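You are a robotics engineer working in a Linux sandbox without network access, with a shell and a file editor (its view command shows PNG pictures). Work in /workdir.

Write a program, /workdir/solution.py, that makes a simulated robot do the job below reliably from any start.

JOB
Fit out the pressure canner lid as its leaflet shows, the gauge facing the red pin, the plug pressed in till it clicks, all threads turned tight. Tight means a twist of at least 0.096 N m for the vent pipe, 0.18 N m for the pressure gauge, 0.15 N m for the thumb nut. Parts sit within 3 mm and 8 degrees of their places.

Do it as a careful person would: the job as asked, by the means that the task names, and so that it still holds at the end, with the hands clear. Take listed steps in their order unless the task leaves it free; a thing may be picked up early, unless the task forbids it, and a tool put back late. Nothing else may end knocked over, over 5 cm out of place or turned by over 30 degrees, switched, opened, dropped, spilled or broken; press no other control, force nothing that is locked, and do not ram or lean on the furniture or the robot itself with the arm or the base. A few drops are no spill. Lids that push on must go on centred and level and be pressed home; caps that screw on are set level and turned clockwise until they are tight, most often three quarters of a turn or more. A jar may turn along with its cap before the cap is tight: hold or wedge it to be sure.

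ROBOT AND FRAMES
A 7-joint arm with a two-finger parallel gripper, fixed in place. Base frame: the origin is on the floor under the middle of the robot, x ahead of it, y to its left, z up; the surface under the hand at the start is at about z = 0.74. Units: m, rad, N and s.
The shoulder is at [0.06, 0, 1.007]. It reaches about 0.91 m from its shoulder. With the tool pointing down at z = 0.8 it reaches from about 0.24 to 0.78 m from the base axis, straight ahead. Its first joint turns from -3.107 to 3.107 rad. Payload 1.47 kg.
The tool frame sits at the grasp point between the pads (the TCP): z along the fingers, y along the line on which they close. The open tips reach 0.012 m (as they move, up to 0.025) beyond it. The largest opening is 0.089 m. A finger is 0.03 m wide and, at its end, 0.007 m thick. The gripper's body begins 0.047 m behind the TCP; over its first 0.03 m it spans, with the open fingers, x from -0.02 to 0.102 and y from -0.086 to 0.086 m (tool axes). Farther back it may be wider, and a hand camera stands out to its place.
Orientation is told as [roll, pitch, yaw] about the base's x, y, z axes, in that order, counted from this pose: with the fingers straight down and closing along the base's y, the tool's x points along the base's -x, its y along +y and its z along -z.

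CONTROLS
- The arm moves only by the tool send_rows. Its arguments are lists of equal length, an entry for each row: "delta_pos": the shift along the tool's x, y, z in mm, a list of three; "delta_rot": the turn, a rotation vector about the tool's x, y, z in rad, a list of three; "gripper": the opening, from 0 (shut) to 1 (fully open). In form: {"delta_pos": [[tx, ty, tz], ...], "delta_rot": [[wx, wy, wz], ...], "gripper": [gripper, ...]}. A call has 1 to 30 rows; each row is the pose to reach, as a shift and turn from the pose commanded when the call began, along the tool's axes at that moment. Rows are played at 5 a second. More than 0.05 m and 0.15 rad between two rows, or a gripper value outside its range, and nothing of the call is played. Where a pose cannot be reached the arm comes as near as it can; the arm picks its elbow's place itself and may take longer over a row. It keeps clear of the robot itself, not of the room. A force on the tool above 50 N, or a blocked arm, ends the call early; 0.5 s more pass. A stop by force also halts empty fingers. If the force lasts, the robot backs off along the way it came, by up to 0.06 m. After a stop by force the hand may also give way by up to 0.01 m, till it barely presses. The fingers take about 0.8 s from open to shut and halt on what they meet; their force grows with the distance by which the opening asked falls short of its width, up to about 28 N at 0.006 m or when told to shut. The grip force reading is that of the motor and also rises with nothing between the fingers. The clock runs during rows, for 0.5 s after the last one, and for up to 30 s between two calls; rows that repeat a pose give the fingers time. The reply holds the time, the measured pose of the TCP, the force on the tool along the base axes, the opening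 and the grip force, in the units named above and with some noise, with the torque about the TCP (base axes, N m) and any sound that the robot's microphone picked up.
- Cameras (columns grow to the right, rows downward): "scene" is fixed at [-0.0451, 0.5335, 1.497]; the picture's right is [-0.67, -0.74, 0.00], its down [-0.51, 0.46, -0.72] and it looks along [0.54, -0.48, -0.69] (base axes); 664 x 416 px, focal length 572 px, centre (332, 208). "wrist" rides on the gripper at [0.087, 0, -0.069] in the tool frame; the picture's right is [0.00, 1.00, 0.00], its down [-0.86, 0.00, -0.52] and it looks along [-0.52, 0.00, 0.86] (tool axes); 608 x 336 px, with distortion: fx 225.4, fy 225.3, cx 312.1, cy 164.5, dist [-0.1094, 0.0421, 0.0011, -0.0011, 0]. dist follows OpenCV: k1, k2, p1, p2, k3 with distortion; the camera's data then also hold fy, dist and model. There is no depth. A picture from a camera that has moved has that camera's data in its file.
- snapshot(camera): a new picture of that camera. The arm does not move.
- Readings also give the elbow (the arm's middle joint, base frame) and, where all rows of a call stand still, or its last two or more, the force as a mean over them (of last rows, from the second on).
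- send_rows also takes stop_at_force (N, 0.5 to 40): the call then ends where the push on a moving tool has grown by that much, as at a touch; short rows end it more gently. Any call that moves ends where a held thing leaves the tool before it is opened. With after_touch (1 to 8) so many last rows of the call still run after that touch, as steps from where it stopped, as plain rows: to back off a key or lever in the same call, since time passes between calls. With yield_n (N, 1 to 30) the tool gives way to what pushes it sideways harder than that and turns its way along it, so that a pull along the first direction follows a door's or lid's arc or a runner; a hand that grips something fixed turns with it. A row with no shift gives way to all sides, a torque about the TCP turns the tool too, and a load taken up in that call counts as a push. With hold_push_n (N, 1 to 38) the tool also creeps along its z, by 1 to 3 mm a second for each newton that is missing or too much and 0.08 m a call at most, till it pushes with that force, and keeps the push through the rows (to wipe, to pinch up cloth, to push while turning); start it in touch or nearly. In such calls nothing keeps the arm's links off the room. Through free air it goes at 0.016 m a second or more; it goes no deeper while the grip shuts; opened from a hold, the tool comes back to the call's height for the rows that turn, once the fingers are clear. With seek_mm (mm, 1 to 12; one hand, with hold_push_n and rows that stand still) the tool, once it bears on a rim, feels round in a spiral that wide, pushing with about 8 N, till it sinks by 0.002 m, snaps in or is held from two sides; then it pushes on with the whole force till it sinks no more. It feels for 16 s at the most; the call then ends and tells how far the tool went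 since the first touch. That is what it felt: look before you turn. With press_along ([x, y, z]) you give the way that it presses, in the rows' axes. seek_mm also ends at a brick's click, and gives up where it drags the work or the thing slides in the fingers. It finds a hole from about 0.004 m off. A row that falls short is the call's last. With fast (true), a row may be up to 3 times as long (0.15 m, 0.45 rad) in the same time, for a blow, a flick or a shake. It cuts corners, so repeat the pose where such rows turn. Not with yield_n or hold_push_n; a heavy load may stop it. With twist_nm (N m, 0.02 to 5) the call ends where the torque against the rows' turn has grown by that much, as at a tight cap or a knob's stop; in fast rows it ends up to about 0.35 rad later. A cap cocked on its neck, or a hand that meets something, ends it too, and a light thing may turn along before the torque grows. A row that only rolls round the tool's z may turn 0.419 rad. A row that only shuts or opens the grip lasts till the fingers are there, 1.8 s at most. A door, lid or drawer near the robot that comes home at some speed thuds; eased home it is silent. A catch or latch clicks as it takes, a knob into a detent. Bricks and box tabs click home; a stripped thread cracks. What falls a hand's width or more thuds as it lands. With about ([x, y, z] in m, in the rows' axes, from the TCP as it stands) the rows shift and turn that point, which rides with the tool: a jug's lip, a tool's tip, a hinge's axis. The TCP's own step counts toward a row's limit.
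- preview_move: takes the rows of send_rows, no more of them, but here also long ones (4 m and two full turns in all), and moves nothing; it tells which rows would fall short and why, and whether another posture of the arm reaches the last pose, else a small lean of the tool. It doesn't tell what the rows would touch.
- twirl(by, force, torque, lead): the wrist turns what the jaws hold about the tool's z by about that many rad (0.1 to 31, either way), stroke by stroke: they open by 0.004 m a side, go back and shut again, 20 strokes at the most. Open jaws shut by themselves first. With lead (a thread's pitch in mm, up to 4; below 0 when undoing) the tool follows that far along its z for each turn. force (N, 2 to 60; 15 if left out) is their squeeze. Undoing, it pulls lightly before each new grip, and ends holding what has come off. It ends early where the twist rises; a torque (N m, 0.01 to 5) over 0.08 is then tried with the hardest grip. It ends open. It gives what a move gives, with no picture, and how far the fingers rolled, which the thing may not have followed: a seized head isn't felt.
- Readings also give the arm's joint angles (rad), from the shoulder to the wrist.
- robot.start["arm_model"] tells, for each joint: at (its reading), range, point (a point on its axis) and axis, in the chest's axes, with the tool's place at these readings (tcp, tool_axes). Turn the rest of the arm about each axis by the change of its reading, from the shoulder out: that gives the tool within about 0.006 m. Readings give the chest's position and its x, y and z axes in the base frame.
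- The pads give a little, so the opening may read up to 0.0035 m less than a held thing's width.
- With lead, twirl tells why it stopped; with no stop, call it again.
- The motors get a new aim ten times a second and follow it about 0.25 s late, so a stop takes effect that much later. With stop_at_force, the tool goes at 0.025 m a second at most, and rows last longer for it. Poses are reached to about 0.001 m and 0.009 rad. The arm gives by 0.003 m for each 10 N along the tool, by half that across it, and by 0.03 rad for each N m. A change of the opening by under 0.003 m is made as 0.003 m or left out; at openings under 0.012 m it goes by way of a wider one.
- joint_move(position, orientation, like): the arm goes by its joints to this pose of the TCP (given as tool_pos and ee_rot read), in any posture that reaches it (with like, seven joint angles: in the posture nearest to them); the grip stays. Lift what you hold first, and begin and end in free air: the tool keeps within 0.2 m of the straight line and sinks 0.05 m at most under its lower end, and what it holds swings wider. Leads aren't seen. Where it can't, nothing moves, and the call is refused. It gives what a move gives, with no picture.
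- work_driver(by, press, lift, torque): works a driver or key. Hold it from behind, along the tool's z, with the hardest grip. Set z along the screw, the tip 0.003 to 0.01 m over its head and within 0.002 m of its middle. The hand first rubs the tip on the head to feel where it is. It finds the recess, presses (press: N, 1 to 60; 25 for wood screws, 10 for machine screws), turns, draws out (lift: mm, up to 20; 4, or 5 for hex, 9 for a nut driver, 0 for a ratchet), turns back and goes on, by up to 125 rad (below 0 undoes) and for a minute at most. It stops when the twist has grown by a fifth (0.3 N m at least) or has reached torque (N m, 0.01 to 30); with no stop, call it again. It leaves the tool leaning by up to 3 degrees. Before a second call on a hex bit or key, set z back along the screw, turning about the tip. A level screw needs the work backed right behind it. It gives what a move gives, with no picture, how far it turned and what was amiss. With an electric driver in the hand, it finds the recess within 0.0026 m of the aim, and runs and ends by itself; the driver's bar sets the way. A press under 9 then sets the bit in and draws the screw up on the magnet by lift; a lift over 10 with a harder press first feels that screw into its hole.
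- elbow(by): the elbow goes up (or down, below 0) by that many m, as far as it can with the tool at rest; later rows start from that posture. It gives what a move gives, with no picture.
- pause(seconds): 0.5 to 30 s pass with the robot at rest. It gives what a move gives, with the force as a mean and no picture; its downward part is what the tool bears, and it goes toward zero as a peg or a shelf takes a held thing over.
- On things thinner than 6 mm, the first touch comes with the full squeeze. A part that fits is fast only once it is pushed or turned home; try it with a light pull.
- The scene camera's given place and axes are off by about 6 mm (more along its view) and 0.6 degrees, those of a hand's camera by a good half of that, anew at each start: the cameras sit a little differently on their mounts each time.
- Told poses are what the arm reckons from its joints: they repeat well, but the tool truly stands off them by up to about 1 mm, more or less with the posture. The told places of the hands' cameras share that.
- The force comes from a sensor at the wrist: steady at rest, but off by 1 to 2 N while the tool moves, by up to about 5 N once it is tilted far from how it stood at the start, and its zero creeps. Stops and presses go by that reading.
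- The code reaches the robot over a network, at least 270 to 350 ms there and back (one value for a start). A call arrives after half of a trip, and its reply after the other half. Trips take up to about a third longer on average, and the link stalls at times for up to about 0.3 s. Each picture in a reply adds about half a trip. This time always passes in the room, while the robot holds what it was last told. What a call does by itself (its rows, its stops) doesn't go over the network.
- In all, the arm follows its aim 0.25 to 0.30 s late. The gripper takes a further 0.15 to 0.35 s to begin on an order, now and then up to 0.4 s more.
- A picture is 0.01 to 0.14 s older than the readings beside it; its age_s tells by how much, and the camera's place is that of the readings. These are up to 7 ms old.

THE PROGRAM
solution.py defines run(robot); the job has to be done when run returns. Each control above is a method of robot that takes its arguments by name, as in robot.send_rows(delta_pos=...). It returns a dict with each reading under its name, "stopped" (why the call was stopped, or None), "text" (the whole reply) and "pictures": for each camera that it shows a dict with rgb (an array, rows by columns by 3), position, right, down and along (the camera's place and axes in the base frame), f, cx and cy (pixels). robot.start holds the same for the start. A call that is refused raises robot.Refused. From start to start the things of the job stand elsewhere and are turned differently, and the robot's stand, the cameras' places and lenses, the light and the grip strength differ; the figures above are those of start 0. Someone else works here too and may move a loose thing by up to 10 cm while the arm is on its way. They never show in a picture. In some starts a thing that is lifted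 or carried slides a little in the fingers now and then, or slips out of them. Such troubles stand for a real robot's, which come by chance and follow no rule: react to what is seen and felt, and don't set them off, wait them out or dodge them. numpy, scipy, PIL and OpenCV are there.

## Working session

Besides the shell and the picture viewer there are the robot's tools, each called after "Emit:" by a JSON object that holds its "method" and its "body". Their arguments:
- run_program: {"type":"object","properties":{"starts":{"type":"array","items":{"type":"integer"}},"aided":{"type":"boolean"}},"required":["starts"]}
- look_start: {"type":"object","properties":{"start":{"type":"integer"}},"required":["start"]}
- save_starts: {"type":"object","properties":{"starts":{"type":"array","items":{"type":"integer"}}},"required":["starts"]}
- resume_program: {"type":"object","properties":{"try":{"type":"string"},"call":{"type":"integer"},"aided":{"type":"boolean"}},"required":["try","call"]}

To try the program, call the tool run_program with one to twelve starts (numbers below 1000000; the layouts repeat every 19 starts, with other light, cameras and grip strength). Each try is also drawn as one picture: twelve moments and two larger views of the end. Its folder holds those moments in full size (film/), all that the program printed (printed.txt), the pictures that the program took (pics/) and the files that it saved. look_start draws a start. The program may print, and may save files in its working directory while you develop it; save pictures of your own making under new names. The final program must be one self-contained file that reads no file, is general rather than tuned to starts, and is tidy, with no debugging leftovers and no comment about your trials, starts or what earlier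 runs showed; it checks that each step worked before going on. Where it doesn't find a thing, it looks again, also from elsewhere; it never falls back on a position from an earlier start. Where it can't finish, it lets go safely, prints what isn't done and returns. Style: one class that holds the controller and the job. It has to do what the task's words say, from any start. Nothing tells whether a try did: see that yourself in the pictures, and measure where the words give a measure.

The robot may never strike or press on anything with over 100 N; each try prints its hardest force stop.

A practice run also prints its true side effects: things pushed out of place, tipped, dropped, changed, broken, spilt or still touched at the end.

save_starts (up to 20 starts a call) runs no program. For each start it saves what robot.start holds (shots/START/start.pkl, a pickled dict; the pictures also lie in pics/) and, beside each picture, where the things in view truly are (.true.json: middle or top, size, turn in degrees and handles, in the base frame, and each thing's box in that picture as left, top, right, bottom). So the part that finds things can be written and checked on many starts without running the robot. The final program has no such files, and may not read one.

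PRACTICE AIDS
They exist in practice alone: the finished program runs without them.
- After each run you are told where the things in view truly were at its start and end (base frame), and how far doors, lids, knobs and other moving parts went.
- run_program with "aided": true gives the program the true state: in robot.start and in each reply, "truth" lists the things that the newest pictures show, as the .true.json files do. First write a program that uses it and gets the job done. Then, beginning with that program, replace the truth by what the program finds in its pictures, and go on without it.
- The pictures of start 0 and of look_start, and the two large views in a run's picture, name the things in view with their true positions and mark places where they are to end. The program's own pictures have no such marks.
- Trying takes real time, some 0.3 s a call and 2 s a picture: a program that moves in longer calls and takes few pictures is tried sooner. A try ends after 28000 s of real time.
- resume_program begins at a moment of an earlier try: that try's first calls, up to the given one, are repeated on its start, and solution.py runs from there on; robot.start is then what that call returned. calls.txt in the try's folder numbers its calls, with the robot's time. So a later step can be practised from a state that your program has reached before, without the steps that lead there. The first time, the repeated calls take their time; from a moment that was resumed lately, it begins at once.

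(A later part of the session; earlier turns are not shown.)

```bash
cd /workdir && cat src/a_geometry.py src/c3_grasps.py
```

```text
"""Fits out a pressure canner lid: handle, thumb nut, plug, lock pin, vent pipe, weights, washer, gauge.

Poses are 4 x 4 matrices in the base frame. A part's own frame has its origin in the middle of its
underside and z along its axis, as it stands on the finished lid.
"""
import contextlib
import functools
import itertools
from types import SimpleNamespace

import cv2
import numpy as np
from scipy.ndimage import distance_transform_edt, maximum_filter, minimum_filter
from scipy.spatial import cKDTree
from scipy.spatial.transform import Rotation

MM = 0.001
UP = np.array([0.0, 0.0, 1.0])
TABLE_TOP = 0.74


# ---------------------------------------------------------------- poses

def shift(x=0.0, y=0.0, z=0.0):
    pose = np.eye(4)
    pose[:3, 3] = x, y, z
    return pose


def turn(x=0.0, y=0.0, z=0.0):
    """The pose that turns by a rotation vector."""
    pose = np.eye(4)
    pose[:3, :3] = cv2.Rodrigues(np.array([x, y, z], float))[0]
    return pose


def inverse(pose):
    back = np.eye(4)
    back[:3, :3] = pose[:3, :3].T
    back[:3, 3] = -pose[:3, 3] @ pose[:3, :3]
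    return back


def apply(pose, points):
    return np.asarray(points) @ pose[:3, :3].T + pose[:3, 3]


def rotation_vector(pose):
    return Rotation.from_matrix(pose[:3, :3]).as_rotvec()


def unit(vectors):
    return vectors / (np.linalg.norm(vectors, axis=-1, keepdims=True) + 1e-12)


def wrap(angle, period=2 * np.pi):
    return (angle + period / 2) % period - period / 2


def bearing(vector):
    return np.arctan2(vector[1], vector[0])


def alike(first, second, distance, cosine, axes=(0, 1, 2)):
    """Whether two poses are this near each other, and these axes of theirs this nearly parallel."""
    return np.linalg.norm((first - second)[:3, 3]) < distance and (first * second)[:3, axes].sum(0).min() > cosine


def tool_pose(point, azimuth, tilt=0.0):
    """The hand pointing down with its camera toward the azimuth; a positive tilt raises the camera."""
    return shift(*point) @ turn(z=azimuth) @ turn(y=-tilt) @ turn(x=np.pi)


# ---------------------------------------------------------------- shapes, as convex solids (sizes in mm)

TABLE, WOOD, BRASS, RED, BLACK, GREY, GLOSS, ANY, STEEL = range(9)


def solid(lower, upper, colour, place):
    """The solid between two outlines, as its corners and the planes of its faces."""
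    lower, upper = (apply(place, np.array(rim, float) * MM) for rim in (lower, upper))
    axis = place[:3, 2]
    walls = unit(np.cross(np.roll(lower, -1, 0) - lower, upper - lower))
    offsets = np.r_[(walls * lower).sum(1), -axis @ lower[0], axis @ upper[0]]
    return SimpleNamespace(lower=lower, upper=upper, normals=np.vstack([walls, -axis, axis]), offsets=offsets, colour=colour)


def drum(radius, bottom, top, colour, upper=None, corners=28, at=(0, 0), place=np.eye(4)):
    angles = np.arange(corners) * 2 * np.pi / corners
    rims = [np.c_[at[0] + r * np.cos(angles), at[1] + r * np.sin(angles), np.full(corners, z)]
            for r, z in ((radius, bottom), (upper or radius, top))]
    return solid(*rims, colour, place)


def block(length, width, bottom, top, colour, at=(0, 0), place=np.eye(4)):
    rim = np.array([[1, 1], [-1, 1], [-1, -1], [1, -1]]) * [length / 2, width / 2] + at
    return solid(np.c_[rim, [bottom] * 4], np.c_[rim, [top] * 4], colour, place)


def mouth(radius, height, colour=BLACK, at=(0, 0)):
    """The opening of a bore, drawn on the face that it lies in."""
    return drum(radius, height - 0.03, height + 0.03, colour, at=at)


PLUG_AT, VENT_AT, LOCK_AT, GAUGE_AT = (-38, 65.8), (-38, -65.8), (-70, 0), (66, 0)
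DIAL = shift(z=43 * MM) @ turn(y=np.pi / 2)
SHAPES = {
    "lid": [drum(129.3, 0, 9.5, GREY, corners=60), drum(121.3, 9.5, 25.7, GREY, upper=112.8, corners=48),
            drum(112.8, 25.7, 34, GREY, upper=98, corners=48),
            *[block(16, 26, 0, 7.7, GREY, at=(131, 0), place=turn(z=k * np.pi / 3)) for k in range(6)],
            *[drum(12, 34, 45.5, GREY, corners=16, at=at) for at in (PLUG_AT, VENT_AT, LOCK_AT, GAUGE_AT)],
            mouth(4.85, 45.5, at=PLUG_AT), mouth(5.1, 45.5, at=VENT_AT), mouth(4, 45.5, at=LOCK_AT),
            drum(4.7, 45.5, 55, BRASS, at=GAUGE_AT), drum(3, 34, 72, GREY, corners=12),
            *[block(3, 28, 34, 38, GREY, at=(side * 13.5, 0)) for side in (-1, 1)]],
    "leaflet": [block(2, 420, 0, 312, GREY, place=turn(y=0.39)), block(140, 420, 0, 1.5, GREY, at=(70, 0))],
    "board": [block(230, 56, 0, 18, WOOD), drum(4.6, 18, 27, WOOD, corners=12, at=(80, 0))],
    "rest": [block(44, 44, 0, 5, WOOD), block(42, 10, 5, 15, WOOD)],
    "handle": [block(21.5, 26, 0, 18.5, GLOSS), block(21.5, 75, 18.5, 32, GLOSS)],
    "nut": [drum(12, 0, 9.7, BRASS), drum(12, 9.7, 13.2, BRASS, upper=9.3)],
    "plug": [drum(3.8, 0, 9.5, BLACK), drum(10, 9.5, 17.5, BLACK), drum(10, 17.5, 19, BLACK, upper=8.5)],
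    "pin": [drum(3.3, 0, 11.5, STEEL), drum(7.5, 11.5, 21, RED), drum(7.5, 21, 22, RED, upper=6.5)],
    "vent pipe": [drum(3.6, 0, 6.5, BRASS), drum(11, 6.5, 16.7, BRASS, corners=6), drum(3.4, 16.7, 41.7, BRASS)],
    "regulator": [drum(17, 0, 6.2, STEEL), drum(8.7, 6.2, 26.4, STEEL),
                  drum(8.8, 26.4, 38.2, BLACK), drum(8.8, 38.2, 40, BLACK, upper=7.5)],
    "ring": [drum(19, 0, 9, STEEL), mouth(9.8, 9, ANY), mouth(9.8, 0, ANY)],
    "washer": [drum(7, 0, 1.3, GREY), drum(12.2, 1.3, 3, GREY), mouth(5.4, 3, ANY)],
    "gauge": [drum(11.4, 0, 11, BRASS, corners=6), drum(5.8, 11, 18, BRASS),
              drum(26, -8.8, 10, STEEL, corners=40, place=DIAL), drum(24.5, -10, -8.8, STEEL, upper=26, corners=40, place=DIAL)],
}


def kind_of(name):
    return "ring" if name.endswith("ring") else name


def cast(solids, eye, targets, up=UP):
    """For the rays from the eye through the targets: how far they get (1 at the target), and the colour met.

    Polished steel looks grey where it mirrors the ceiling, and can have any colour elsewhere.
    """
    rays = targets - eye
    depth, colour = np.full(len(rays), np.inf), np.full(len(rays), ANY)
    for body in solids:
        slope = body.normals @ rays.T + 1e-15
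        reach = (body.offsets - body.normals @ eye)[:, None] / slope
        entries = np.where(slope < 0, reach, -np.inf)
        entry = entries.max(0)
        hit = (entry < np.where(slope < 0, np.inf, reach).min(0)) & (entry > 0) & (entry < depth)
        depth[hit], colour[hit] = entry[hit], body.colour
        if body.colour == STEEL:
            incoming, normals = unit(rays[hit]), body.normals[entries[:, hit].argmax(0)]
            mirrored = incoming - 2 * (incoming * normals).sum(1, keepdims=True) * normals
            colour[hit] = np.where(mirrored @ up > 0.1, GREY, ANY)
    return depth, colour


def strew(starts, ends, spacing):
    """Points along line segments, with each one's direction."""
    counts = np.maximum(1, np.round(np.linalg.norm(ends - starts, axis=1) / spacing)).astype(int)
    which = np.repeat(np.arange(len(counts)), counts)
    share = (np.arange(len(which)) - (np.cumsum(counts) - counts)[which] + 0.5) / counts[which]
    return starts[which] + share[:, None] * (ends - starts)[which], unit(ends - starts)[which]


def outline(solids, pose, eye, spacing):
    """The edges seen from the eye: points, directions across them, and the colours behind and ahead."""
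    eye, starts, ends = apply(inverse(pose), eye), [], []
    for body in solids:
        facing = body.normals[:-2] @ eye > body.offsets[:-2]
        seams = facing != np.roll(facing, 1)
        starts += [body.lower, body.upper, body.lower[seams]]
        ends += [np.roll(body.lower, -1, 0), np.roll(body.upper, -1, 0), body.upper[seams]]
    points, along = strew(np.vstack(starts), np.vstack(ends), spacing)
    seen = cast(solids, eye, points)[0] > 1 - 0.2 * MM / np.linalg.norm(points - eye, axis=1)
    points, across = points[seen], unit(np.cross(along[seen], points[seen] - eye))
    beside = np.vstack([points - 0.1 * MM * across, points + 0.1 * MM * across])
    behind, ahead = cast(solids, eye, beside, pose[2, :3])[1].reshape(2, -1)
    return apply(pose, points), across @ pose[:3, :3].T, behind, ahead


def skin(solids, spacing):
    """Points spread over the surfaces of the solids."""
    rings = []
    for body in solids:
        levels = np.linspace(0, 1, int(np.linalg.norm(body.upper[0] - body.lower[0]) / spacing) + 2)
        rings += [body.lower + level * (body.upper - body.lower) for level in levels]
        for rim in (body.lower, body.upper):
            middle = rim.mean(0)
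            rings += [middle + share * (rim - middle)
                      for share in np.linspace(0, 1, int(np.linalg.norm(rim[0] - middle) / spacing) + 2)]
    points = strew(np.vstack(rings), np.vstack([np.roll(ring, -1, 0) for ring in rings]), spacing / 2)[0]
    return points[np.unique(np.round(points / spacing), axis=0, return_index=True)[1]]


SKINS = {kind: skin(solids, {"lid": 5, "board": 4, "leaflet": 10}.get(kind, 2) * MM) for kind, solids in SHAPES.items()}
MIDDLES = {kind: (points.min(0) + points.max(0)) / 2 for kind, points in SKINS.items()}
RADII = {kind: np.linalg.norm(points - MIDDLES[kind], axis=1).max() for kind, points in SKINS.items()}


# ---------------------------------------------------------------- ways to hold the parts, and where they go

ACROSS, ENDWISE = turn(z=np.pi / 2), turn(x=np.pi / 2)
YAWS = np.radians(range(0, 360, 15))
# The width between the fingers, the stretch of the frame's z that they may touch, and the frame, whose y they close along.
HOLDS = {
    "handle": [(21.5, 10, 32, ACROSS), (75, 18.5, 32, np.eye(4)), (32, -12, 12, shift(z=16 * MM) @ ENDWISE)],
    "nut": [(24, 0, 9.7, np.eye(4))],
    "plug": [(20, 9.5, 17.5, np.eye(4)), (8, 0, 9.5, np.eye(4)), (19, -3.5, 3.5, shift(z=9.5 * MM) @ ENDWISE)],
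    "pin": [(15, 11.5, 21, np.eye(4)), (6.6, 0, 11.5, np.eye(4)), (22, -3, 3, shift(z=11 * MM) @ ENDWISE)],
    "vent pipe": [(22, 6.5, 16.7, np.eye(4)), (6.8, 18, 41, np.eye(4)), (10.2, 5, 11, shift(z=11.6 * MM) @ ENDWISE)],
    "regulator": [(17.6, 16, 38, np.eye(4)), (34, 0, 6.2, np.eye(4)), (40, -7, 7, shift(z=20 * MM) @ ENDWISE)],
    "ring": [(38, 0, 9, np.eye(4))],
    "washer": [(24.4, 0, 3, np.eye(4))],
    "gauge": [(20, 38, 62, ACROSS), (20, 38, 62, inverse(ACROSS)),
              *[(52, -8.8, 10, turn(z=side) @ DIAL @ turn(z=angle))
                for side in (0, np.pi) for angle in (0, 0.45, -0.45, 0.9, -0.9)]],
}
# The tilts at which a part may be set down on the table to be taken anew, each with its cost.
PARKING = {"handle": {0: 0, 15: 2, 100: 4, 180: 12}, "nut": {0: 0, 30: 2, 97: 4, 180: 12}, "plug": {55: 0, 100: 2, 180: 12},
           "pin": {0: 0, 100: 2, 180: 12}, "vent pipe": {90: 0}, "regulator": {0: 0, 25: 2, 104: 4, 180: 12},
           "ring": {0: 0}, "washer": {0: 0}, "gauge": {0: 0, 90: 4}}


def seat(at, entry, caught, lowest, home, lead=0, tight=0, yaws=None):
    """Heights of a part's underside above the table: where it meets its seat, surely is in, is let go at the latest, and ends."""
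    return SimpleNamespace(at=np.array([*at, 0]) * MM, entry=entry * MM, caught=caught * MM, lowest=lowest * MM, home=home * MM,
                           lead=lead, tight=tight, yaws=yaws)


SEATS = {
    "handle": seat((0, 0), 72, 69, 34, 34, yaws=[0, np.pi]),
    "nut": seat((0, 0), 72, 72, 72, 66, lead=1.25, tight=0.15),
    "plug": seat(PLUG_AT, 46, 45.2, 37, 37),
    "pin": seat(LOCK_AT, 46, 44, 42.5, 35),
    "vent pipe": seat(VENT_AT, 46, 44, 44, 40, lead=1.0, tight=0.096),
    "regulator": seat(VENT_AT, 82, 78, 60, 60),
    "first ring": seat(VENT_AT, 100, 96, 66.2, 66.2),
    "second ring": seat(VENT_AT, 100, 96, 75.2, 75.2),
    "washer": seat(GAUGE_AT, 55, 52.5, 48, 46),
    "gauge": seat(GAUGE_AT, 55, 53, 53, 49, lead=1.25, tight=0.18, yaws=[np.pi + 0.08]),
}


@functools.cache
def grasps_of(kind):
    """Tool poses in the part's frame at which the pads cover enough of it, each with a cost."""
    found = []
    for hold, (width, low, high, frame) in enumerate(HOLDS[kind]):
        line, tip = np.arange(low + 0.25, high, 0.5)[:, None] * MM * UP, tip_depth(width * MM)
        for pitch in range(-180, 180, 10):
            centred = tool_pose(line.mean(0), 0, np.radians(pitch))
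            touched = apply(inverse(centred), line) / MM
            for aside, depth in itertools.product(range(-12, 13, 4), (0, 1, 2, 3, 4.5, 6, 8, 11)):
                bites = depth - touched[np.abs(touched[:, 0] + aside) < 14, 2]
                cover = 0.5 * np.sum(bites > 0.7)
                if cover >= min(4, 0.5 * (high - low - 1)):
                    cost = (3 * (1 - min(cover / min(high - low, 12), 1)) + abs(aside) / 20 + 0.1 * max(5 - depth, 0)
                            + max(3 - bites.max(), 0) + 0.6 * (kind == "gauge" and hold > 1))
                    found.append(SimpleNamespace(
                        tool=frame @ centred @ shift(-aside * MM, 0, depth * MM - tip), way=(hold, pitch), cost=cost,
                        width=width * MM, opening=max(width + 7, 14) * MM, centre=apply(frame, line.mean(0)),
                        cover=cover * MM, depth=depth * MM))
    return found


def lean_costs(tools, grasp_corners):
    """What the tilt of these tool poses and their nearness to the table cost; infinite where they won't do."""
    tilt = np.arccos(np.clip(-tools[:, 2, 2], -1, 1))
    gap = np.einsum("nk,nck->nc", tools[:, 2, :3], grasp_corners).min(1) + tools[:, 2, 3] - TABLE_TOP
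    cost = 0.8 * tilt + 5 * np.abs(tools[:, 2, 1]) + 4 * np.maximum(tilt - 1.2, 0) + 0.3 * np.maximum(3 - gap / MM, 0)
    return np.where((gap > 0.9 * MM) & (tilt < 1.45) & (np.abs(tools[:, 2, 1]) < 0.4) & (tools[:, 2, 0] > -0.72), cost, np.inf)


def ranked_grasps(kind, pose, target):
    """The grasps that suit a part both at its pose and at the target, cheapest first, with the turn about its axis."""
    grasps = grasps_of(kind)
    tools = np.array([grasp.tool for grasp in grasps])
    corners = np.array([box_corners(hand_boxes(grasp.width, grasp.opening)) for grasp in grasps])
    costs = np.array([grasp.cost for grasp in grasps]) + lean_costs(target @ tools, corners)
    options = []
    for spin in {"handle": [0, np.pi], "gauge": [0]}.get(kind, YAWS + bearing(pose[2, :2])):
        total = costs + lean_costs(pose @ turn(z=spin) @ tools, corners)
        options += [(total[index], index, spin) for index in np.flatnonzero(np.isfinite(total))]
    return sorted(options)


def swept(points):
    """The points as a hand sees them that comes straight down."""
    return np.vstack([points - rise * UP for rise in (0, 0.014, 0.028)])


# Relative to the lid, whose x points at the leaflet: the room that is searched, and the spots that are looked at for that.
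WORK_PLACE = (-0.26, -0.32, 0), (0.3, 0.4, 0.09)
SCAN_SPOTS = [(0.15, 0.29), (0.02, 0.29), (-0.13, 0.27), (-0.18, 0.07),
              (-0.18, -0.09), (-0.13, -0.23), (0.02, -0.21), (0.15, -0.24)]
LEAFLET_BEHIND = 0.165
WALL = skin([block(10, 1200, 0, 600, GREY, at=(148, 0)), block(80, 1200, 280, 340, GREY, at=(105, 0))], 0.02)
FINDING_ORDER = ["board", "rest", "gauge", "handle", "regulator", "vent pipe", "nut",
                 "first ring", "second ring", "washer", "pin", "plug"]
# Parts too like the lid to be measured on it in a picture are felt instead, with the fingers this far open.
PROBED = {"ring": 24 * MM, "washer": 14 * MM, "gauge": 0}
# The hand's tilts for pressing on a part, each with the shift that brings the lowest of the fingertips over it.
FINGERTIP_LEANS = [(0, 0), (0, 0.01), (0, -0.01), (0.35, 0.014), (-0.35, -0.014), (0.7, 0.014)]
# The forces with which the plug is pressed, the way round to a fine aim (aside, above in mm), and where a seat is tapped for.
PUSHES = (10, 18, 25, 30, 34, 38, 38)
AIMING_LOOP = (3, 4), (3, 4), (1.5, 4), (0, 4), (0, 3), (0, 1.5), (0, 0), (0, 0)
TAPS = np.array([[0, 0, 0]] + [[radius * np.cos(angle), radius * np.sin(angle), 0]
                               for radius, first in ((0.9, 0), (1.6, 30), (2, 0))
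                               for angle in np.radians(first + np.array([0, 180, 60, 240, 120, 300]))]) * MM
```

```bash
cd /workdir && cat src/d_motion.py src/c_vision.py
```

```text
class Setback(Exception):
    """A step didn't work; it may be tried again."""


class CannerFitter:
    """Moves the robot, keeps track of where things are, and does the job step by step."""

    def __init__(self, robot):
        self.robot = robot
        self.reading = robot.start
        self.arm = read_arm(robot.start)
        self.opening = FULL_OPENING
        self.tint = None
        self.mount = np.eye(4)
        self.poses = {}
        self.traces = {}
        self.table = None
        self.clutter = np.zeros((0, 3))
        self.held = None
        self.clicked = False
        self.doubted = np.eye(4)
        self.failed = []
        self.parked = []
        self.stances = None
        self.done = []

    # ------------------------------------------------------------ moving

    @property
    def tool(self):
        pose = shift(*self.reading["tool_pos"])
        pose[:3, :3] = Rotation.from_euler("xyz", self.reading["ee_rot"]).as_matrix() * [-1, 1, -1]
        return pose

    @property
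    def joints(self):
        return np.array(self.reading["joint angles"])

    def note(self, reading):
        """Keeps a reading, and notices a click, or that the fingers have lost what they held."""
        self.reading = reading
        self.clicked = self.clicked or any(sound in str(reading.get("heard")) for sound in ("snap", "click"))
        if self.held and (reading["grip_width"] < self.held.width - 2.5 * MM or "left the tool" in (reading["stopped"] or "")):
            name, pose, self.held = self.held.name, self.tool @ self.held.pose, None
            place = self.on_seat(name, pose)
            self.lose(name, pose)
            if place.off < 0.012:
                self.poses[name] = self.seat_pose(name, SEATS[name].entry, place.yaw)
            raise Setback(f"the {name} slipped out of the fingers")

    def lose(self, name, pose):
        """Forgets where a part is, but for the place near which it is to be sought."""
        self.poses.pop(name, None)
        self.traces[name] = np.array([*apply(pose, MIDDLES[kind_of(name)])[:2], TABLE_TOP + 0.025])

    def follow(self, poses, **guards):
        """Moves the tool through these poses, a row for each; tells whether it went all the way."""
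        moves = [inverse(self.tool) @ pose for pose in poses]
        self.note(self.robot.send_rows(delta_pos=[(move[:3, 3] / MM).tolist() for move in moves],
                                       delta_rot=[rotation_vector(move).tolist() for move in moves],
                                       gripper=[self.opening / FULL_OPENING] * len(moves), **guards))
        return not self.reading["stopped"] and np.linalg.norm((self.tool - poses[-1])[:3, 3]) < 6 * MM

    def glide(self, goal, step=0.02, turn_step=0.1, rest=0, **guards):
        """Moves the tool along a straight line, and rests there for some rows; tells whether it went all the way."""
        start, move = self.tool, inverse(self.tool) @ goal
        offset, spin = move[:3, 3], rotation_vector(move)
        rows = int(np.clip(np.ceil(max(np.linalg.norm(offset) / step, np.linalg.norm(spin) / turn_step)), 1, 30 - rest))
        shares = np.minimum(np.arange(1, rows + rest + 1) / rows, 1)
        return self.follow([start @ shift(*share * offset) @ turn(*share * spin) for share in shares], **guards)

    def aim(self, part):
        """Brings the held part finely to a pose. The joints stick over short steps, so each try comes round in a loop."""
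        side = unit(np.cross(UP, part[:3, 3]))
        self.glide(part @ inverse(self.held.pose), step=0.005)
        for attempt in range(5):
            miss = (self.tool @ self.held.pose - part)[:3, 3]
            if attempt and np.linalg.norm(miss[:2]) < 0.3 * MM:
                return
            goal = shift(*0.2 * miss) @ part @ inverse(self.held.pose)
            self.follow([shift(*(aside * side + above * UP) * MM) @ goal for aside, above in AIMING_LOOP])

    def rise(self, height):
        self.glide(shift(z=height) @ self.tool, step=0.008)

    def grip(self, opening):
        if abs(opening - self.opening) > MM:
            self.opening = min(opening, FULL_OPENING)
            self.glide(self.tool, rest=2)
        return self.reading["grip_width"]

    def things(self, *except_for):
        return {name: pose for name, pose in self.poses.items() if name not in except_for}

    def obstacles(self, *except_for):
        points = [apply(pose, SKINS[kind_of(name)]) for name, pose in self.things(*except_for).items()]
        return np.vstack([self.clutter, apply(self.poses["leaflet"], WALL), *points])

    def arm_is_clear(self, joints, points):
        places = chain(self.arm, joints)[1]
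        balls = places[5] + np.linspace(0, 1, 6)[:, None] * (places[3] - places[5])
        points = points[points[:, 2] > balls[:, 2].min() - 0.075]
        return balls[:, 2].min() > TABLE_TOP + 0.075 and not (np.linalg.norm(points[:, None] - balls, axis=2) < 0.075).any()

    def path_is_clear(self, start, end, points, margin):
        width = self.reading["grip_width"]
        bodies = [(np.eye(4), hand_boxes(width, width))]
        if self.held:
            load = SKINS[kind_of(self.held.name)]
            bodies.append((self.held.pose, np.array([[load.min(0), load.max(0)]])))
        for joints in np.linspace(start, end, int(np.abs(end - start).max() / 0.05) + 3)[1:]:
            tool = chain(self.arm, joints)[0]
            gap = min(clearance(tool @ pose, boxes, points) for pose, boxes in bodies)
            if gap < margin or not self.arm_is_clear(joints, points):
                return False
        return True

    def swing(self, goal, joints):
        """Moves by the joints to a pose, in halves where the robot won't do it in one go."""
        angles = Rotation.from_matrix(goal[:3, :3] * [-1, 1, -1]).as_euler("xyz")
        try:
            self.note(self.robot.joint_move(position=goal[:3, 3].tolist(), orientation=angles.tolist(), like=joints.tolist()))
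        except self.robot.Refused:
            halfway = (self.joints + joints) / 2
            return (np.abs(joints - halfway).max() > 0.2
                    and self.swing(chain(self.arm, halfway)[0], halfway) and self.swing(goal, joints))
        return not self.reading["stopped"]

    def way_out(self, pose, joints, points):
        """For a pose beside the leaflet, one in front of it that a clear straight line leads to; else the pose itself."""
        lid = self.poses["lid"]
        along, across, _ = apply(inverse(lid), pose[:3, 3])
        ways = itertools.product((6 * MM, 0.1 * MM), (0, 0.04), (0.06, 0.02, 0.1)) if along > 0.06 else ()
        for margin, aside, rise in ways:
            move, steps = lid[:3, :3] @ [-along, aside * np.sign(across), rise], [joints]
            for share in np.linspace(0, 1, 7)[1:]:
                steps.append(solve(self.arm, shift(*share * move) @ pose, steps[-1], spare=0))
                if steps[-1] is None or not self.path_is_clear(*steps[-2:], points, margin):
                    break
            else:
                return shift(*move) @ pose, steps[-1]
        return pose, joints

    def arch(self, start, end, points):
        """The lowest clear way up, over and down between two poses with their postures: its two top corners, or None."""
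        for rise in (0, 0.02, 0.04, 0.06, 0.09, 0.14, 0.2, 0.28):
            height = min(start[0][2, 3], end[0][2, 3]) + rise
            up, over = aloft(self.arm, *start, height), aloft(self.arm, *end, height)
            if (self.path_is_clear(up[1], over[1], points, 10 * MM)
                    and (np.allclose(up[0][:2], start[0][:2]) or self.path_is_clear(start[1], up[1], points, 0.1 * MM))
                    and (over[0] is end[0] or self.path_is_clear(over[1], end[1], points, 0.1 * MM))):
                return up, over
        return None

    def travel(self, goal, joints):
        """Goes to a pose by a clear way, if need be round the front of the leaflet; tells whether it got there."""
        points, here = self.obstacles(), self.tool
        start, end = (here, self.joints), (goal, joints)
        corners = self.arch(start, end, points)
        if not corners:
            start, end = self.way_out(*start, points), self.way_out(*end, points)
            corners = self.arch(start, end, points)
        if not corners:
            return False
        for pose in (start[0], corners[0][0]):
            if pose is not here and not self.glide(pose) and self.reading["stopped"]:
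                return False
            here = pose
        return self.swing(*corners[1]) and (end[0] is goal or self.glide(end[0])) and self.glide(goal, rest=1)

    # ------------------------------------------------------------ looking

    def picture(self):
        picture = self.robot.snapshot(camera="wrist")["pictures"]["wrist"]
        if self.tint is None:
            self.tint = colour_cast(picture["rgb"])
        return read_view(picture, self.tint, self.mount, finger_solids(self.tool, self.reading["grip_width"]))

    def look(self, target, distance, slant, others=(), name=None, side=np.zeros(3)):
        """Takes a picture of the target, so far off the vertical: from the given side, or from one new to the other views."""
        points, boxes = self.obstacles(), hand_boxes(FULL_OPENING, FULL_OPENING)
        sight = apply(self.poses[name], SKINS[kind_of(name)][::25]) if name else target[None] + 0.02 * UP
        options = []
        for azimuth, tilt, farther in itertools.product(YAWS[::2], np.radians([-15, 0, 15, 31, 48, 65]), (0, 0.05)):
            pose = tool_pose(target, azimuth, tilt) @ shift(*-(CAMERA_AT + (distance + farther) * CAMERA_AIM))
            ray = unit(apply(pose, CAMERA_AT) - target)
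            likeness = max((ray @ unit(view.camera[:3, 3] - target) for view in others), default=0)
            cost = 8 * max(likeness - 0.7, 0) + 1.5 * abs(np.arccos(ray[2]) - slant) - 4 * ray @ side
            options.append((cost + 0.3 * abs(tilt) + 15 * farther, pose))
        reachable = []
        for cost, pose in sorted(options, key=lambda option: option[0]):
            if len(reachable) > 8:
                break
            if clearance(pose, boxes, points) > 12 * MM:
                cost += 2 * hidden(apply(pose, CAMERA_AT), sight, self.things(name)).mean()
                reachable += [(cost + 0.15 * np.abs(joints - self.joints).max(), pose, joints)
                              for joints in postures(self.arm, pose)]
        for _, pose, joints in sorted(reachable, key=lambda option: option[0]):
            if self.travel(pose, joints):
                self.grip(FULL_OPENING)
                return [self.picture()]
        return []

    def look_around(self, target, distance, count=2, name=None, slant=0.55):
        views = []
        for _ in range(count):
            views += self.look(target, distance, slant, views, name)
        return views


# ---------------------------------------------------------------- pictures

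# For TABLE ... GREY: the usual log(red / green), log(blue / green) and log brightness against the table, and their spread.
TONES = np.array([[-0.11, -0.16, -0.1], [0.25, -0.33, 0], [0.22, -0.95, -0.1],
                  [0.9, -0.1, -0.2], [0, -0.03, -0.9], [0.01, -0.02, 0.25]], np.float32)
SPREADS = np.array([[0.025, 0.03, 0.4], [0.06, 0.11, 0.5], [0.11, 0.22, 0.5],
                    [0.22, 0.1, 0.5], [0.045, 0.06, 0.33], [0.03, 0.035, 0.38]], np.float32)
EDGE_SPACING = {"lid": 5, "board": 5, "leaflet": 8}


def logs_of(rgb):
    return np.log(cv2.GaussianBlur(rgb.astype(np.float32), (0, 0), 0.9) + 10)


def tones_of(logs):
    return np.dstack([logs[..., 0] - logs[..., 1], logs[..., 2] - logs[..., 1], logs.mean(2)])


def colour_cast(rgb):
    """How far the camera shifts the tint of the table, which is the least red of the large things in view."""
    tints = tones_of(logs_of(rgb))[::2, ::2, :2].reshape(-1, 2)
    middle = np.median(tints[tints[:, 0] < np.percentile(tints[:, 0], 8)], axis=0)
    for _ in range(6):
        middle = np.median(tints[np.linalg.norm(tints - middle, axis=1) < 0.06], axis=0)
    return middle - TONES[TABLE, :2]


def colour_shares(rgb, tint):
    """Each pixel's share of each colour. A channel that is clipped may truly be as bright as the colour would have it."""
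    logs, offs = logs_of(rgb), []
    clipped = np.clip((np.exp(logs) - 250) / 12, 0, 1)
    for tone in TONES + np.float32([*tint, 0]):
        expected = logs[..., 2:] + np.float32([tone[0], 0, tone[1]]) - tone[1]
        offs.append(tones_of(logs + clipped * np.maximum(expected - logs, 0)) - tone)
    table = (np.linalg.norm(offs[TABLE][..., :2], axis=2) < 0.05) * (1 - clipped[..., 2]) + 1e-3
    light = cv2.blur(table * offs[TABLE][..., 2], (121, 121)) / cv2.blur(table, (121, 121)) + TONES[TABLE, 2]
    odds = np.dstack([(1 + (((off - light[..., None] * np.float32(UP)) / spread) ** 2).sum(2) / 5) ** -4 / spread.prod()
                      for off, spread in zip(offs, SPREADS)])
    shares = odds / odds.sum(2, keepdims=True)
    return np.dstack([shares, shares[..., BLACK] + 0.6 * shares[..., GREY]])


def read_view(picture, tint, mount=np.eye(4), hand=()):
    """A picture with its camera and its colours."""
    told = shift(*picture["position"])
    told[:3, :3] = np.transpose([picture["right"], picture["down"], picture["along"]])
    return SimpleNamespace(told=told, camera=told @ mount, hand=hand, shares=colour_shares(picture["rgb"], tint),
                           rgb=cv2.GaussianBlur(picture["rgb"].astype(np.float32), (0, 0), 0.6),
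                           focal=np.array([picture["f"], picture.get("fy", picture["f"])]),
                           centre=np.array([picture["cx"], picture["cy"]]), lens=picture.get("dist", [0] * 5))


def project(view, points):
    """The pixels at which points appear, and which of them are in the picture."""
    local = apply(inverse(view.camera), points)
    depth = np.maximum(local[..., 2], 1e-3)
    x, y = local[..., 0] / depth, local[..., 1] / depth
    (k1, k2, p1, p2, k3), square = view.lens, x * x + y * y
    bend = 1 + square * (k1 + square * (k2 + square * k3))
    pixels = np.stack([x * bend + 2 * p1 * x * y + p2 * (square + 2 * x * x),
                       y * bend + 2 * p2 * x * y + p1 * (square + 2 * y * y)], -1) * view.focal + view.centre
    inside = (square < 4) & np.all((pixels > 1) & (pixels < np.array(view.rgb.shape[1::-1]) - 2), axis=-1)
    return pixels.astype(np.float32), inside


def sample(image, pixels):
    return cv2.remap(image, pixels, None, cv2.INTER_LINEAR)


def hidden(eye, points, things, hand=()):
    """Which of the points lie behind one of the things, or behind the fingers."""
    depth, ray = cast(hand, eye, points)[0], points.mean(0) - eye
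    for name, pose in things.items():
        kind, back = kind_of(name), inverse(pose)
        offset = apply(pose, MIDDLES[kind]) - eye
        if np.linalg.norm(offset - np.clip(offset @ ray / (ray @ ray), 0, 1) * ray) < RADII[kind] + np.ptp(points, axis=0).max():
            depth = np.minimum(depth, cast(SHAPES[kind], apply(back, eye), apply(back, points))[0])
    return depth < 0.995


def nearest(views, point, count):
    """The views that show a point from nearest by."""
    views = [view for view in views
             if project(view, point[None])[1][0] and not hidden(view.camera[:3, 3], point[None], {}, view.hand)[0]]
    return sorted(views, key=lambda view: np.linalg.norm(view.camera[:3, 3] - point))[:count]


def find_edges(view, kind, pose, reach, things=None, creases=False):
    """Looks across each edge of a shape for that edge in the picture, up to so many pixels away."""
    eye = view.camera[:3, 3]
    points, across, behind, ahead = outline(SHAPES[kind], pose, eye, EDGE_SPACING.get(kind, 1.5) * MM)
    keep = project(view, points)[1] & ((behind != ahead) | creases & (behind != ANY))
    keep &= ~hidden(eye, points, things or {}, view.hand)
    if not keep.any():
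        return None
    points, across, behind, ahead = points[keep], across[keep], behind[keep], ahead[keep]
    before_lid = hidden(eye, points + 0.1 * unit(points - eye), {"lid": things["lid"]} if "lid" in (things or {}) else {})
    pixel = np.linalg.norm(points - eye, axis=1) / view.focal[0]
    steps = np.arange(-2 * reach - 4, 2 * reach + 5) / 2
    pixels = project(view, points[:, None] + steps[:, None] * (pixel[:, None] * across)[:, None])[0]
    rgb, shares, rows = sample(view.rgb, pixels), sample(view.shares, pixels), np.arange(len(points))
    slope = np.linalg.norm(rgb[:, 2:] - rgb[:, :-2], axis=2) / (rgb[:, 4:-4].mean((1, 2))[:, None] + 20)

    def agreement(colour, other, span):
        own, foreign = (shares[rows, span, np.minimum(c, GLOSS)] for c in (colour, other))
        foreign[before_lid & (other == GREY)] = 0
        return np.where((colour == ANY)[:, None], 1 - 0.8 * foreign, 0.1 + 0.9 * own)

    likely = agreement(behind, ahead, slice(0, -8)) * agreement(ahead, behind, slice(8, None))
    left, middle, right = slope[:, 2:-4], slope[:, 3:-3], slope[:, 4:-2]
    strength = likely * middle / (middle + 0.08) * (middle >= np.maximum(left, right))
    best = (strength * np.exp(-0.5 * (steps[4:-4] / reach) ** 2)).argmax(1)
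    left, middle, right = left[rows, best], middle[rows, best], right[rows, best]
    miss = steps[4 + best] + np.clip(0.25 * (right - left) / np.maximum(2 * middle - left - right, 1e-6), -0.25, 0.25)
    return SimpleNamespace(points=points, across=across, pixel=pixel, miss=miss, strength=strength[rows, best],
                           colours=np.minimum(behind, ahead))


def pull(edges, centre):
    """By how many pixels a shift, and a turn about the centre, move each edge across itself."""
    return np.hstack([edges.across, np.cross(edges.points - centre, edges.across)]) / edges.pixel[:, None]


def best_step(slopes, found, reach, leeway, strayed=0.0):
    """The robust least-squares step that brings edges to where they were found, without straying far."""
    miss, strength = (np.concatenate([getattr(edges, key) for edges in found]) for key in ("miss", "strength"))
    step = np.zeros(len(leeway))
    for scale in (reach, reach / 2, reach / 4, reach / 4):
        weights = strength ** 2 / (1 + ((miss - slopes @ step) / (scale + 0.1)) ** 2)
        stiffness = slopes.T * weights @ slopes + np.diag(leeway ** -2.0)
        step = np.linalg.solve(stiffness, slopes.T * weights @ miss - strayed / leeway ** 2)
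    return step


def nudged(pose, step, centre):
    return shift(*centre + step[:3]) @ turn(*step[3:]) @ shift(*-centre) @ pose


FLAT, LEVEL, FREE = np.eye(6)[[0, 1, 5]], np.eye(6)[[0, 1, 2, 5]], np.eye(6)


def fit(views, kind, pose, freedom, reaches=(5, 4, 3, 2, 2), leeway=(3 * MM, 0.1), **options):
    """Moves a shape onto its edges in the views; returns its pose and how well its edges are then matched (0 to 1)."""
    leeway, strayed = np.abs(freedom) @ np.repeat(leeway, 3), np.zeros(len(freedom))
    for reach in reaches:
        centre = apply(pose, MIDDLES[kind])
        found = [edges for edges in (find_edges(view, kind, pose, reach, **options) for view in views) if edges]
        if not found:
            return pose, 0.0
        slopes = np.vstack([pull(edges, centre) for edges in found]) @ freedom.T
        step = best_step(slopes, found, reach, leeway, strayed)
        pose, strayed = nudged(pose, step @ freedom, centre), strayed + step
    miss, strength = (np.concatenate([getattr(edges, key) for edges in found]) for key in ("miss", "strength"))
    return pose, float(np.mean(strength * np.exp(-0.5 * ((miss - slopes @ step) / 0.8) ** 2)))


def calibrate(views, lid, reaches=(12, 10, 8, 6, 4, 3, 2, 2, 2)):
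    """Finds how the camera truly sits on the hand, as that which makes all views of the lid agree."""
    mount = np.eye(4)
    for reach in reaches:
        found, slopes = [], []
        for view in views:
            edges = find_edges(view, "lid", lid, reach)
            if edges:
                axes = np.kron(np.eye(2), view.camera[:3, :3])
                found.append(edges)
                slopes.append(np.hstack([pull(edges, lid[:3, 3]) @ FLAT.T, -pull(edges, view.camera[:3, 3]) @ axes]))
        step = best_step(np.vstack(slopes), found, reach, np.array([5 * MM, 5 * MM, 0.1] + [4 * MM] * 3 + [0.015] * 3))
        lid, mount = nudged(lid, step[:3] @ FLAT, lid[:3, 3]), mount @ shift(*step[3:6]) @ turn(*step[6:])
        for view in views:
            view.camera = view.told @ mount
    return mount, lid
```

```bash
cd /workdir && ls runs/047_start169 && cat runs/047_start169/printed.txt && ls runs/047_start169/pics | grep png | tr '\n' ' ' && sed -n 295,350p runs/047_start169/calls.txt | cut -c1-220
```

```text
calls.txt
film
film.png
pics
printed.txt
solution.py
Trying again: the vent pipe slipped out of the fingers.
Trying again: the vent pipe isn't to be found.
Trying again: the vent pipe isn't to be found.
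Trying again: the vent pipe isn't to be found.
Trying again: the vent pipe isn't to be found.
Trying again: the vent pipe isn't to be found.
Trying again: the vent pipe isn't to be found.
Trying again: the vent pipe isn't to be found.
Trying again: the vent pipe isn't to be found.
Trying again: the vent pipe isn't to be found.
Stopped, as the vent pipe couldn't be fitted. Not done: vent pipe, regulator, first ring, second ring, washer, gauge.
000_scene.png 000_wrist.png 004_wrist.png 007_wrist.png 011_wrist.png 015_wrist.png 019_wrist.png 022_wrist.png 026_wrist.png 030_wrist.png 033_wrist.png 037_wrist.png 040_wrist.png 044_wrist.png 050_wrist.png 055_wrist.png 060_wrist.png 065_wrist.png 075_wrist.png 099_wrist.png 1002_wrist.png 1005_wrist.png 1008_wrist.png 1011_wrist.png 1014_wrist.png 1017_wrist.png 1020_wrist.png 1023_wrist.png 1026_wrist.png 102_wrist.png 1030_wrist.png 1033_wrist.png 1036_wrist.png 1039_wrist.png 1042_wrist.png 1045_wrist.png 1048_wrist.png 1051_wrist.png 1054_wrist.png 1057_wrist.png 1060_wrist.png 1063_wrist.png 1066_wrist.png 1069_wrist.png 106_wrist.png 1072_wrist.png 1075_wrist.png 1078_wrist.png 1081_wrist.png 1084_wrist.png 1087_wrist.png 1090_wrist.png 1094_wrist.png 1097_wrist.png 109_wrist.png 1100_wrist.png 1103_wrist.png 1106_wrist.png 1109_wrist.png 1112_wrist.png 1115_wrist.png 1118_wrist.png 1121_wrist.png 1124_wrist.png 1127_wrist.png 1130_wrist.png 1133_wrist.png 1136_wrist.png 1139_wrist.png 113_wrist.png 1144_wrist.png 1147_wrist.png 1150_wrist.png 1153_wrist.png 1157_wrist.png 1160_wrist.png 1163_wrist.png 1166_wrist.png 1169_wrist.png 1172_wrist.png 1175_wrist.png 1178_wrist.png 1181_wrist.png 1184_wrist.png 1187_wrist.png 118_wrist.png 1190_wrist.png 1193_wrist.png 1196_wrist.png 1199_wrist.png 1202_wrist.png 1205_wrist.png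 1208_wrist.png 1211_wrist.png 1214_wrist.png 1217_wrist.png 1221_wrist.png 1224_wrist.png 1227_wrist.png 1230_wrist.png 1233_wrist.png 1236_wrist.png 1239_wrist.png 1242_wrist.png 1245_wrist.png 1248_wrist.png 1251_wrist.png 1254_wrist.png 1257_wrist.png 1260_wrist.png 1263_wrist.png 1266_wrist.png 1269_wrist.png 1272_wrist.png 1275_wrist.png 1278_wrist.png 127_wrist.png 1281_wrist.png 1284_wrist.png 1287_wrist.png 1290_wrist.png 1294_wrist.png 1297_wrist.png 1300_wrist.png 1303_wrist.png 1306_wrist.png 1309_wrist.png 1312_wrist.png 1315_wrist.png 1318_wrist.png 1321_wrist.png 1324_wrist.png 1329_wrist.png 1332_wrist.png 1335_wrist.png 1338_wrist.png 1341_wrist.png 1344_wrist.png 1347_wrist.png 1350_wrist.png 1353_wrist.png 1356_wrist.png 1359_wrist.png 1362_wrist.png 1365_wrist.png 1369_wrist.png 1372_wrist.png 1375_wrist.png 1378_wrist.png 1381_wrist.png 1384_wrist.png 1387_wrist.png 1390_wrist.png 1393_wrist.png 1396_wrist.png 1399_wrist.png 1402_wrist.png 1405_wrist.png 1408_wrist.png 1411_wrist.png 1414_wrist.png 1417_wrist.png 1420_wrist.png 1423_wrist.png 1426_wrist.png 1429_wrist.png 142_wrist.png 1432_wrist.png 1435_wrist.png 1438_wrist.png 1441_wrist.png 1444_wrist.png 1447_wrist.png 1451_wrist.png 1454_wrist.png 1457_wrist.png 1460_wrist.png 1463_wrist.png 1466_wrist.png 1469_wrist.png 1472_wrist.png 1475_wrist.png 1478_wrist.png 1481_wrist.png 1484_wrist.png 1487_wrist.png 1490_wrist.png 1493_wrist.png 1496_wrist.png 1499_wrist.png 1502_wrist.png 1505_wrist.png 1508_wrist.png 1513_wrist.png 1516_wrist.png 1519_wrist.png 1522_wrist.png 1525_wrist.png 1528_wrist.png 1531_wrist.png 1534_wrist.png 1538_wrist.png 1541_wrist.png 1544_wrist.png 1547_wrist.png 1550_wrist.png 1553_wrist.png 1556_wrist.png 1559_wrist.png 1562_wrist.png 1565_wrist.png 1568_wrist.png 1571_wrist.png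 1574_wrist.png 1577_wrist.png 1580_wrist.png 1583_wrist.png 1586_wrist.png 1589_wrist.png 1592_wrist.png 1595_wrist.png 1598_wrist.png 1601_wrist.png 1604_wrist.png 1607_wrist.png 1610_wrist.png 1613_wrist.png 1616_wrist.png 1619_wrist.png 1622_wrist.png 1625_wrist.png 1629_wrist.png 1632_wrist.png 1635_wrist.png 1638_wrist.png 1641_wrist.png 1644_wrist.png 1647_wrist.png 1650_wrist.png 1653_wrist.png 1656_wrist.png 1659_wrist.png 165_wrist.png 1662_wrist.png 1665_wrist.png 1668_wrist.png 1671_wrist.png 1674_wrist.png 1677_wrist.png 1680_wrist.png 1683_wrist.png 1686_wrist.png 1689_wrist.png 1692_wrist.png 1697_wrist.png 169_wrist.png 1700_wrist.png 1703_wrist.png 1706_wrist.png 1709_wrist.png 1712_wrist.png 1715_wrist.png 1719_wrist.png 1722_wrist.png 1725_wrist.png 1728_wrist.png 172_wrist.png 1731_wrist.png 1734_wrist.png 1737_wrist.png 1742_wrist.png 1745_wrist.png 1748_wrist.png 1751_wrist.png 1754_wrist.png 1757_wrist.png 175_wrist.png 1760_wrist.png 1763_wrist.png 1766_wrist.png 1769_wrist.png 1772_wrist.png 1775_wrist.png 1778_wrist.png 1781_wrist.png 1784_wrist.png 1787_wrist.png 178_wrist.png 1790_wrist.png 1793_wrist.png 1796_wrist.png 1799_wrist.png 1802_wrist.png 1805_wrist.png 1808_wrist.png 1811_wrist.png 1814_wrist.png 1818_wrist.png 1821_wrist.png 1824_wrist.png 1827_wrist.png 1830_wrist.png 1833_wrist.png 1836_wrist.png 1839_wrist.png 183_wrist.png 1842_wrist.png 1845_wrist.png 1848_wrist.png 1851_wrist.png 1854_wrist.png 1857_wrist.png 1860_wrist.png 1863_wrist.png 1866_wrist.png 1869_wrist.png 1872_wrist.png 1875_wrist.png 1878_wrist.png 1883_wrist.png 1886_wrist.png 1889_wrist.png 1892_wrist.png 1895_wrist.png 1898_wrist.png 1901_wrist.png 1904_wrist.png 1907_wrist.png 1910_wrist.png 1913_wrist.png 1916_wrist.png 1919_wrist.png 191_wrist.png 1923_wrist.png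 1926_wrist.png 1929_wrist.png 1932_wrist.png 1935_wrist.png 1938_wrist.png 1941_wrist.png 1944_wrist.png 1947_wrist.png 1950_wrist.png 1953_wrist.png 1956_wrist.png 1959_wrist.png 1962_wrist.png 1965_wrist.png 1968_wrist.png 1971_wrist.png 1974_wrist.png 1977_wrist.png 1980_wrist.png 1983_wrist.png 1986_wrist.png 1989_wrist.png 1992_wrist.png 1995_wrist.png 1998_wrist.png 2001_wrist.png 2004_wrist.png 2007_wrist.png 2010_wrist.png 2013_wrist.png 2016_wrist.png 2019_wrist.png 2022_wrist.png 2025_wrist.png 2029_wrist.png 2032_wrist.png 2035_wrist.png 2038_wrist.png 2041_wrist.png 2044_wrist.png 2047_wrist.png 2050_wrist.png 2053_wrist.png 2056_wrist.png 2059_wrist.png 2062_wrist.png 210_wrist.png 213_wrist.png 217_wrist.png 220_wrist.png 224_wrist.png 228_wrist.png 236_wrist.png 247_wrist.png 250_wrist.png 253_wrist.png 256_wrist.png 260_wrist.png 264_wrist.png 280_wrist.png 283_wrist.png 286_wrist.png 291_wrist.png 301_wrist.png 376_wrist.png 379_wrist.png 382_wrist.png 385_wrist.png 388_wrist.png 391_wrist.png 394_wrist.png 397_wrist.png 400_wrist.png 403_wrist.png 407_wrist.png 410_wrist.png 413_wrist.png 416_wrist.png 419_wrist.png 422_wrist.png 425_wrist.png 429_wrist.png 432_wrist.png 436_wrist.png 439_wrist.png 442_wrist.png 445_wrist.png 448_wrist.png 451_wrist.png 454_wrist.png 457_wrist.png 460_wrist.png 463_wrist.png 466_wrist.png 470_wrist.png 473_wrist.png 476_wrist.png 479_wrist.png 482_wrist.png 485_wrist.png 488_wrist.png 491_wrist.png 494_wrist.png 497_wrist.png 500_wrist.png 504_wrist.png 507_wrist.png 510_wrist.png 513_wrist.png 516_wrist.png 519_wrist.png 522_wrist.png 525_wrist.png 528_wrist.png 531_wrist.png 534_wrist.png 537_wrist.png 541_wrist.png 544_wrist.png 547_wrist.png 550_wrist.png 553_wrist.png 556_wrist.png 559_wrist.png 562_wrist.png 565_wrist.png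 568_wrist.png 571_wrist.png 574_wrist.png 578_wrist.png 581_wrist.png 586_wrist.png 589_wrist.png 592_wrist.png 595_wrist.png 598_wrist.png 601_wrist.png 604_wrist.png 607_wrist.png 610_wrist.png 613_wrist.png 617_wrist.png 620_wrist.png 623_wrist.png 626_wrist.png 631_wrist.png 634_wrist.png 637_wrist.png 640_wrist.png 643_wrist.png 646_wrist.png 649_wrist.png 652_wrist.png 655_wrist.png 659_wrist.png 662_wrist.png 665_wrist.png 668_wrist.png 671_wrist.png 674_wrist.png 677_wrist.png 680_wrist.png 683_wrist.png 686_wrist.png 689_wrist.png 692_wrist.png 695_wrist.png 698_wrist.png 701_wrist.png 704_wrist.png 708_wrist.png 711_wrist.png 714_wrist.png 717_wrist.png 720_wrist.png 723_wrist.png 726_wrist.png 729_wrist.png 732_wrist.png 735_wrist.png 738_wrist.png 741_wrist.png 744_wrist.png 747_wrist.png 750_wrist.png 754_wrist.png 757_wrist.png 760_wrist.png 763_wrist.png 766_wrist.png 769_wrist.png 774_wrist.png 777_wrist.png 780_wrist.png 783_wrist.png 786_wrist.png 789_wrist.png 792_wrist.png 795_wrist.png 798_wrist.png 801_wrist.png 805_wrist.png 808_wrist.png 811_wrist.png 814_wrist.png 817_wrist.png 820_wrist.png 823_wrist.png 826_wrist.png 829_wrist.png 832_wrist.png 835_wrist.png 838_wrist.png 841_wrist.png 844_wrist.png 847_wrist.png 850_wrist.png 853_wrist.png 856_wrist.png 860_wrist.png 863_wrist.png 866_wrist.png 869_wrist.png 872_wrist.png 875_wrist.png 878_wrist.png 881_wrist.png 884_wrist.png 887_wrist.png 890_wrist.png 893_wrist.png 896_wrist.png 899_wrist.png 902_wrist.png 905_wrist.png 908_wrist.png 911_wrist.png 915_wrist.png 918_wrist.png 921_wrist.png 924_wrist.png 927_wrist.png 930_wrist.png 933_wrist.png 936_wrist.png 939_wrist.png 942_wrist.png 945_wrist.png 948_wrist.png 951_wrist.png 954_wrist.png 959_wrist.png 962_wrist.png 965_wrist.png 969_wrist.png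 972_wrist.png 975_wrist.png 978_wrist.png 981_wrist.png 984_wrist.png 987_wrist.png 990_wrist.png 993_wrist.png 996_wrist.png 999_wrist.png 295 721.8 s send_rows
296 723.4 s send_rows
297 724.5 s send_rows
298 725.8 s send_rows
299 728.2 s send_rows
300 730.7 s send_rows
301 732.4 s send_rows
302 734.1 s send_rows
303 736.3 s send_rows
304 738.0 s send_rows
305 739.6 s send_rows
306 741.4 s send_rows
307 742.4 s send_rows
308 743.5 s send_rows
309 745.9 s send_rows
310 748.4 s send_rows
311 750.8 s send_rows
312 753.3 s send_rows
313 755.8 s send_rows
314 757.4 s send_rows
315 758.8 s send_rows
316 761.0 s send_rows
317 762.7 s send_rows
318 764.3 s send_rows
319 766.0 s send_rows
320 767.0 s send_rows
321 768.2 s send_rows
322 770.7 s send_rows
323 773.1 s send_rows
324 774.6 s send_rows
325 776.5 s send_rows
326 778.1 s send_rows
327 779.6 s send_rows
328 781.7 s joint_move
329 783.1 s send_rows
330 785.6 s send_rows
331 785.9 s snapshot
332 789.6 s joint_move
333 791.0 s send_rows
334 791.2 s snapshot
335 793.1 s joint_move
336 794.4 s send_rows
337 794.7 s snapshot
338 797.4 s joint_move
339 798.6 s send_rows
340 799.0 s snapshot
341 801.1 s joint_move
342 802.4 s send_rows
343 802.7 s snapshot
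344 806.3 s joint_move
345 807.6 s send_rows
346 807.9 s snapshot
347 810.9 s joint_move
348 812.1 s send_rows
349 812.5 s snapshot
350 816.0 s joint_move
```

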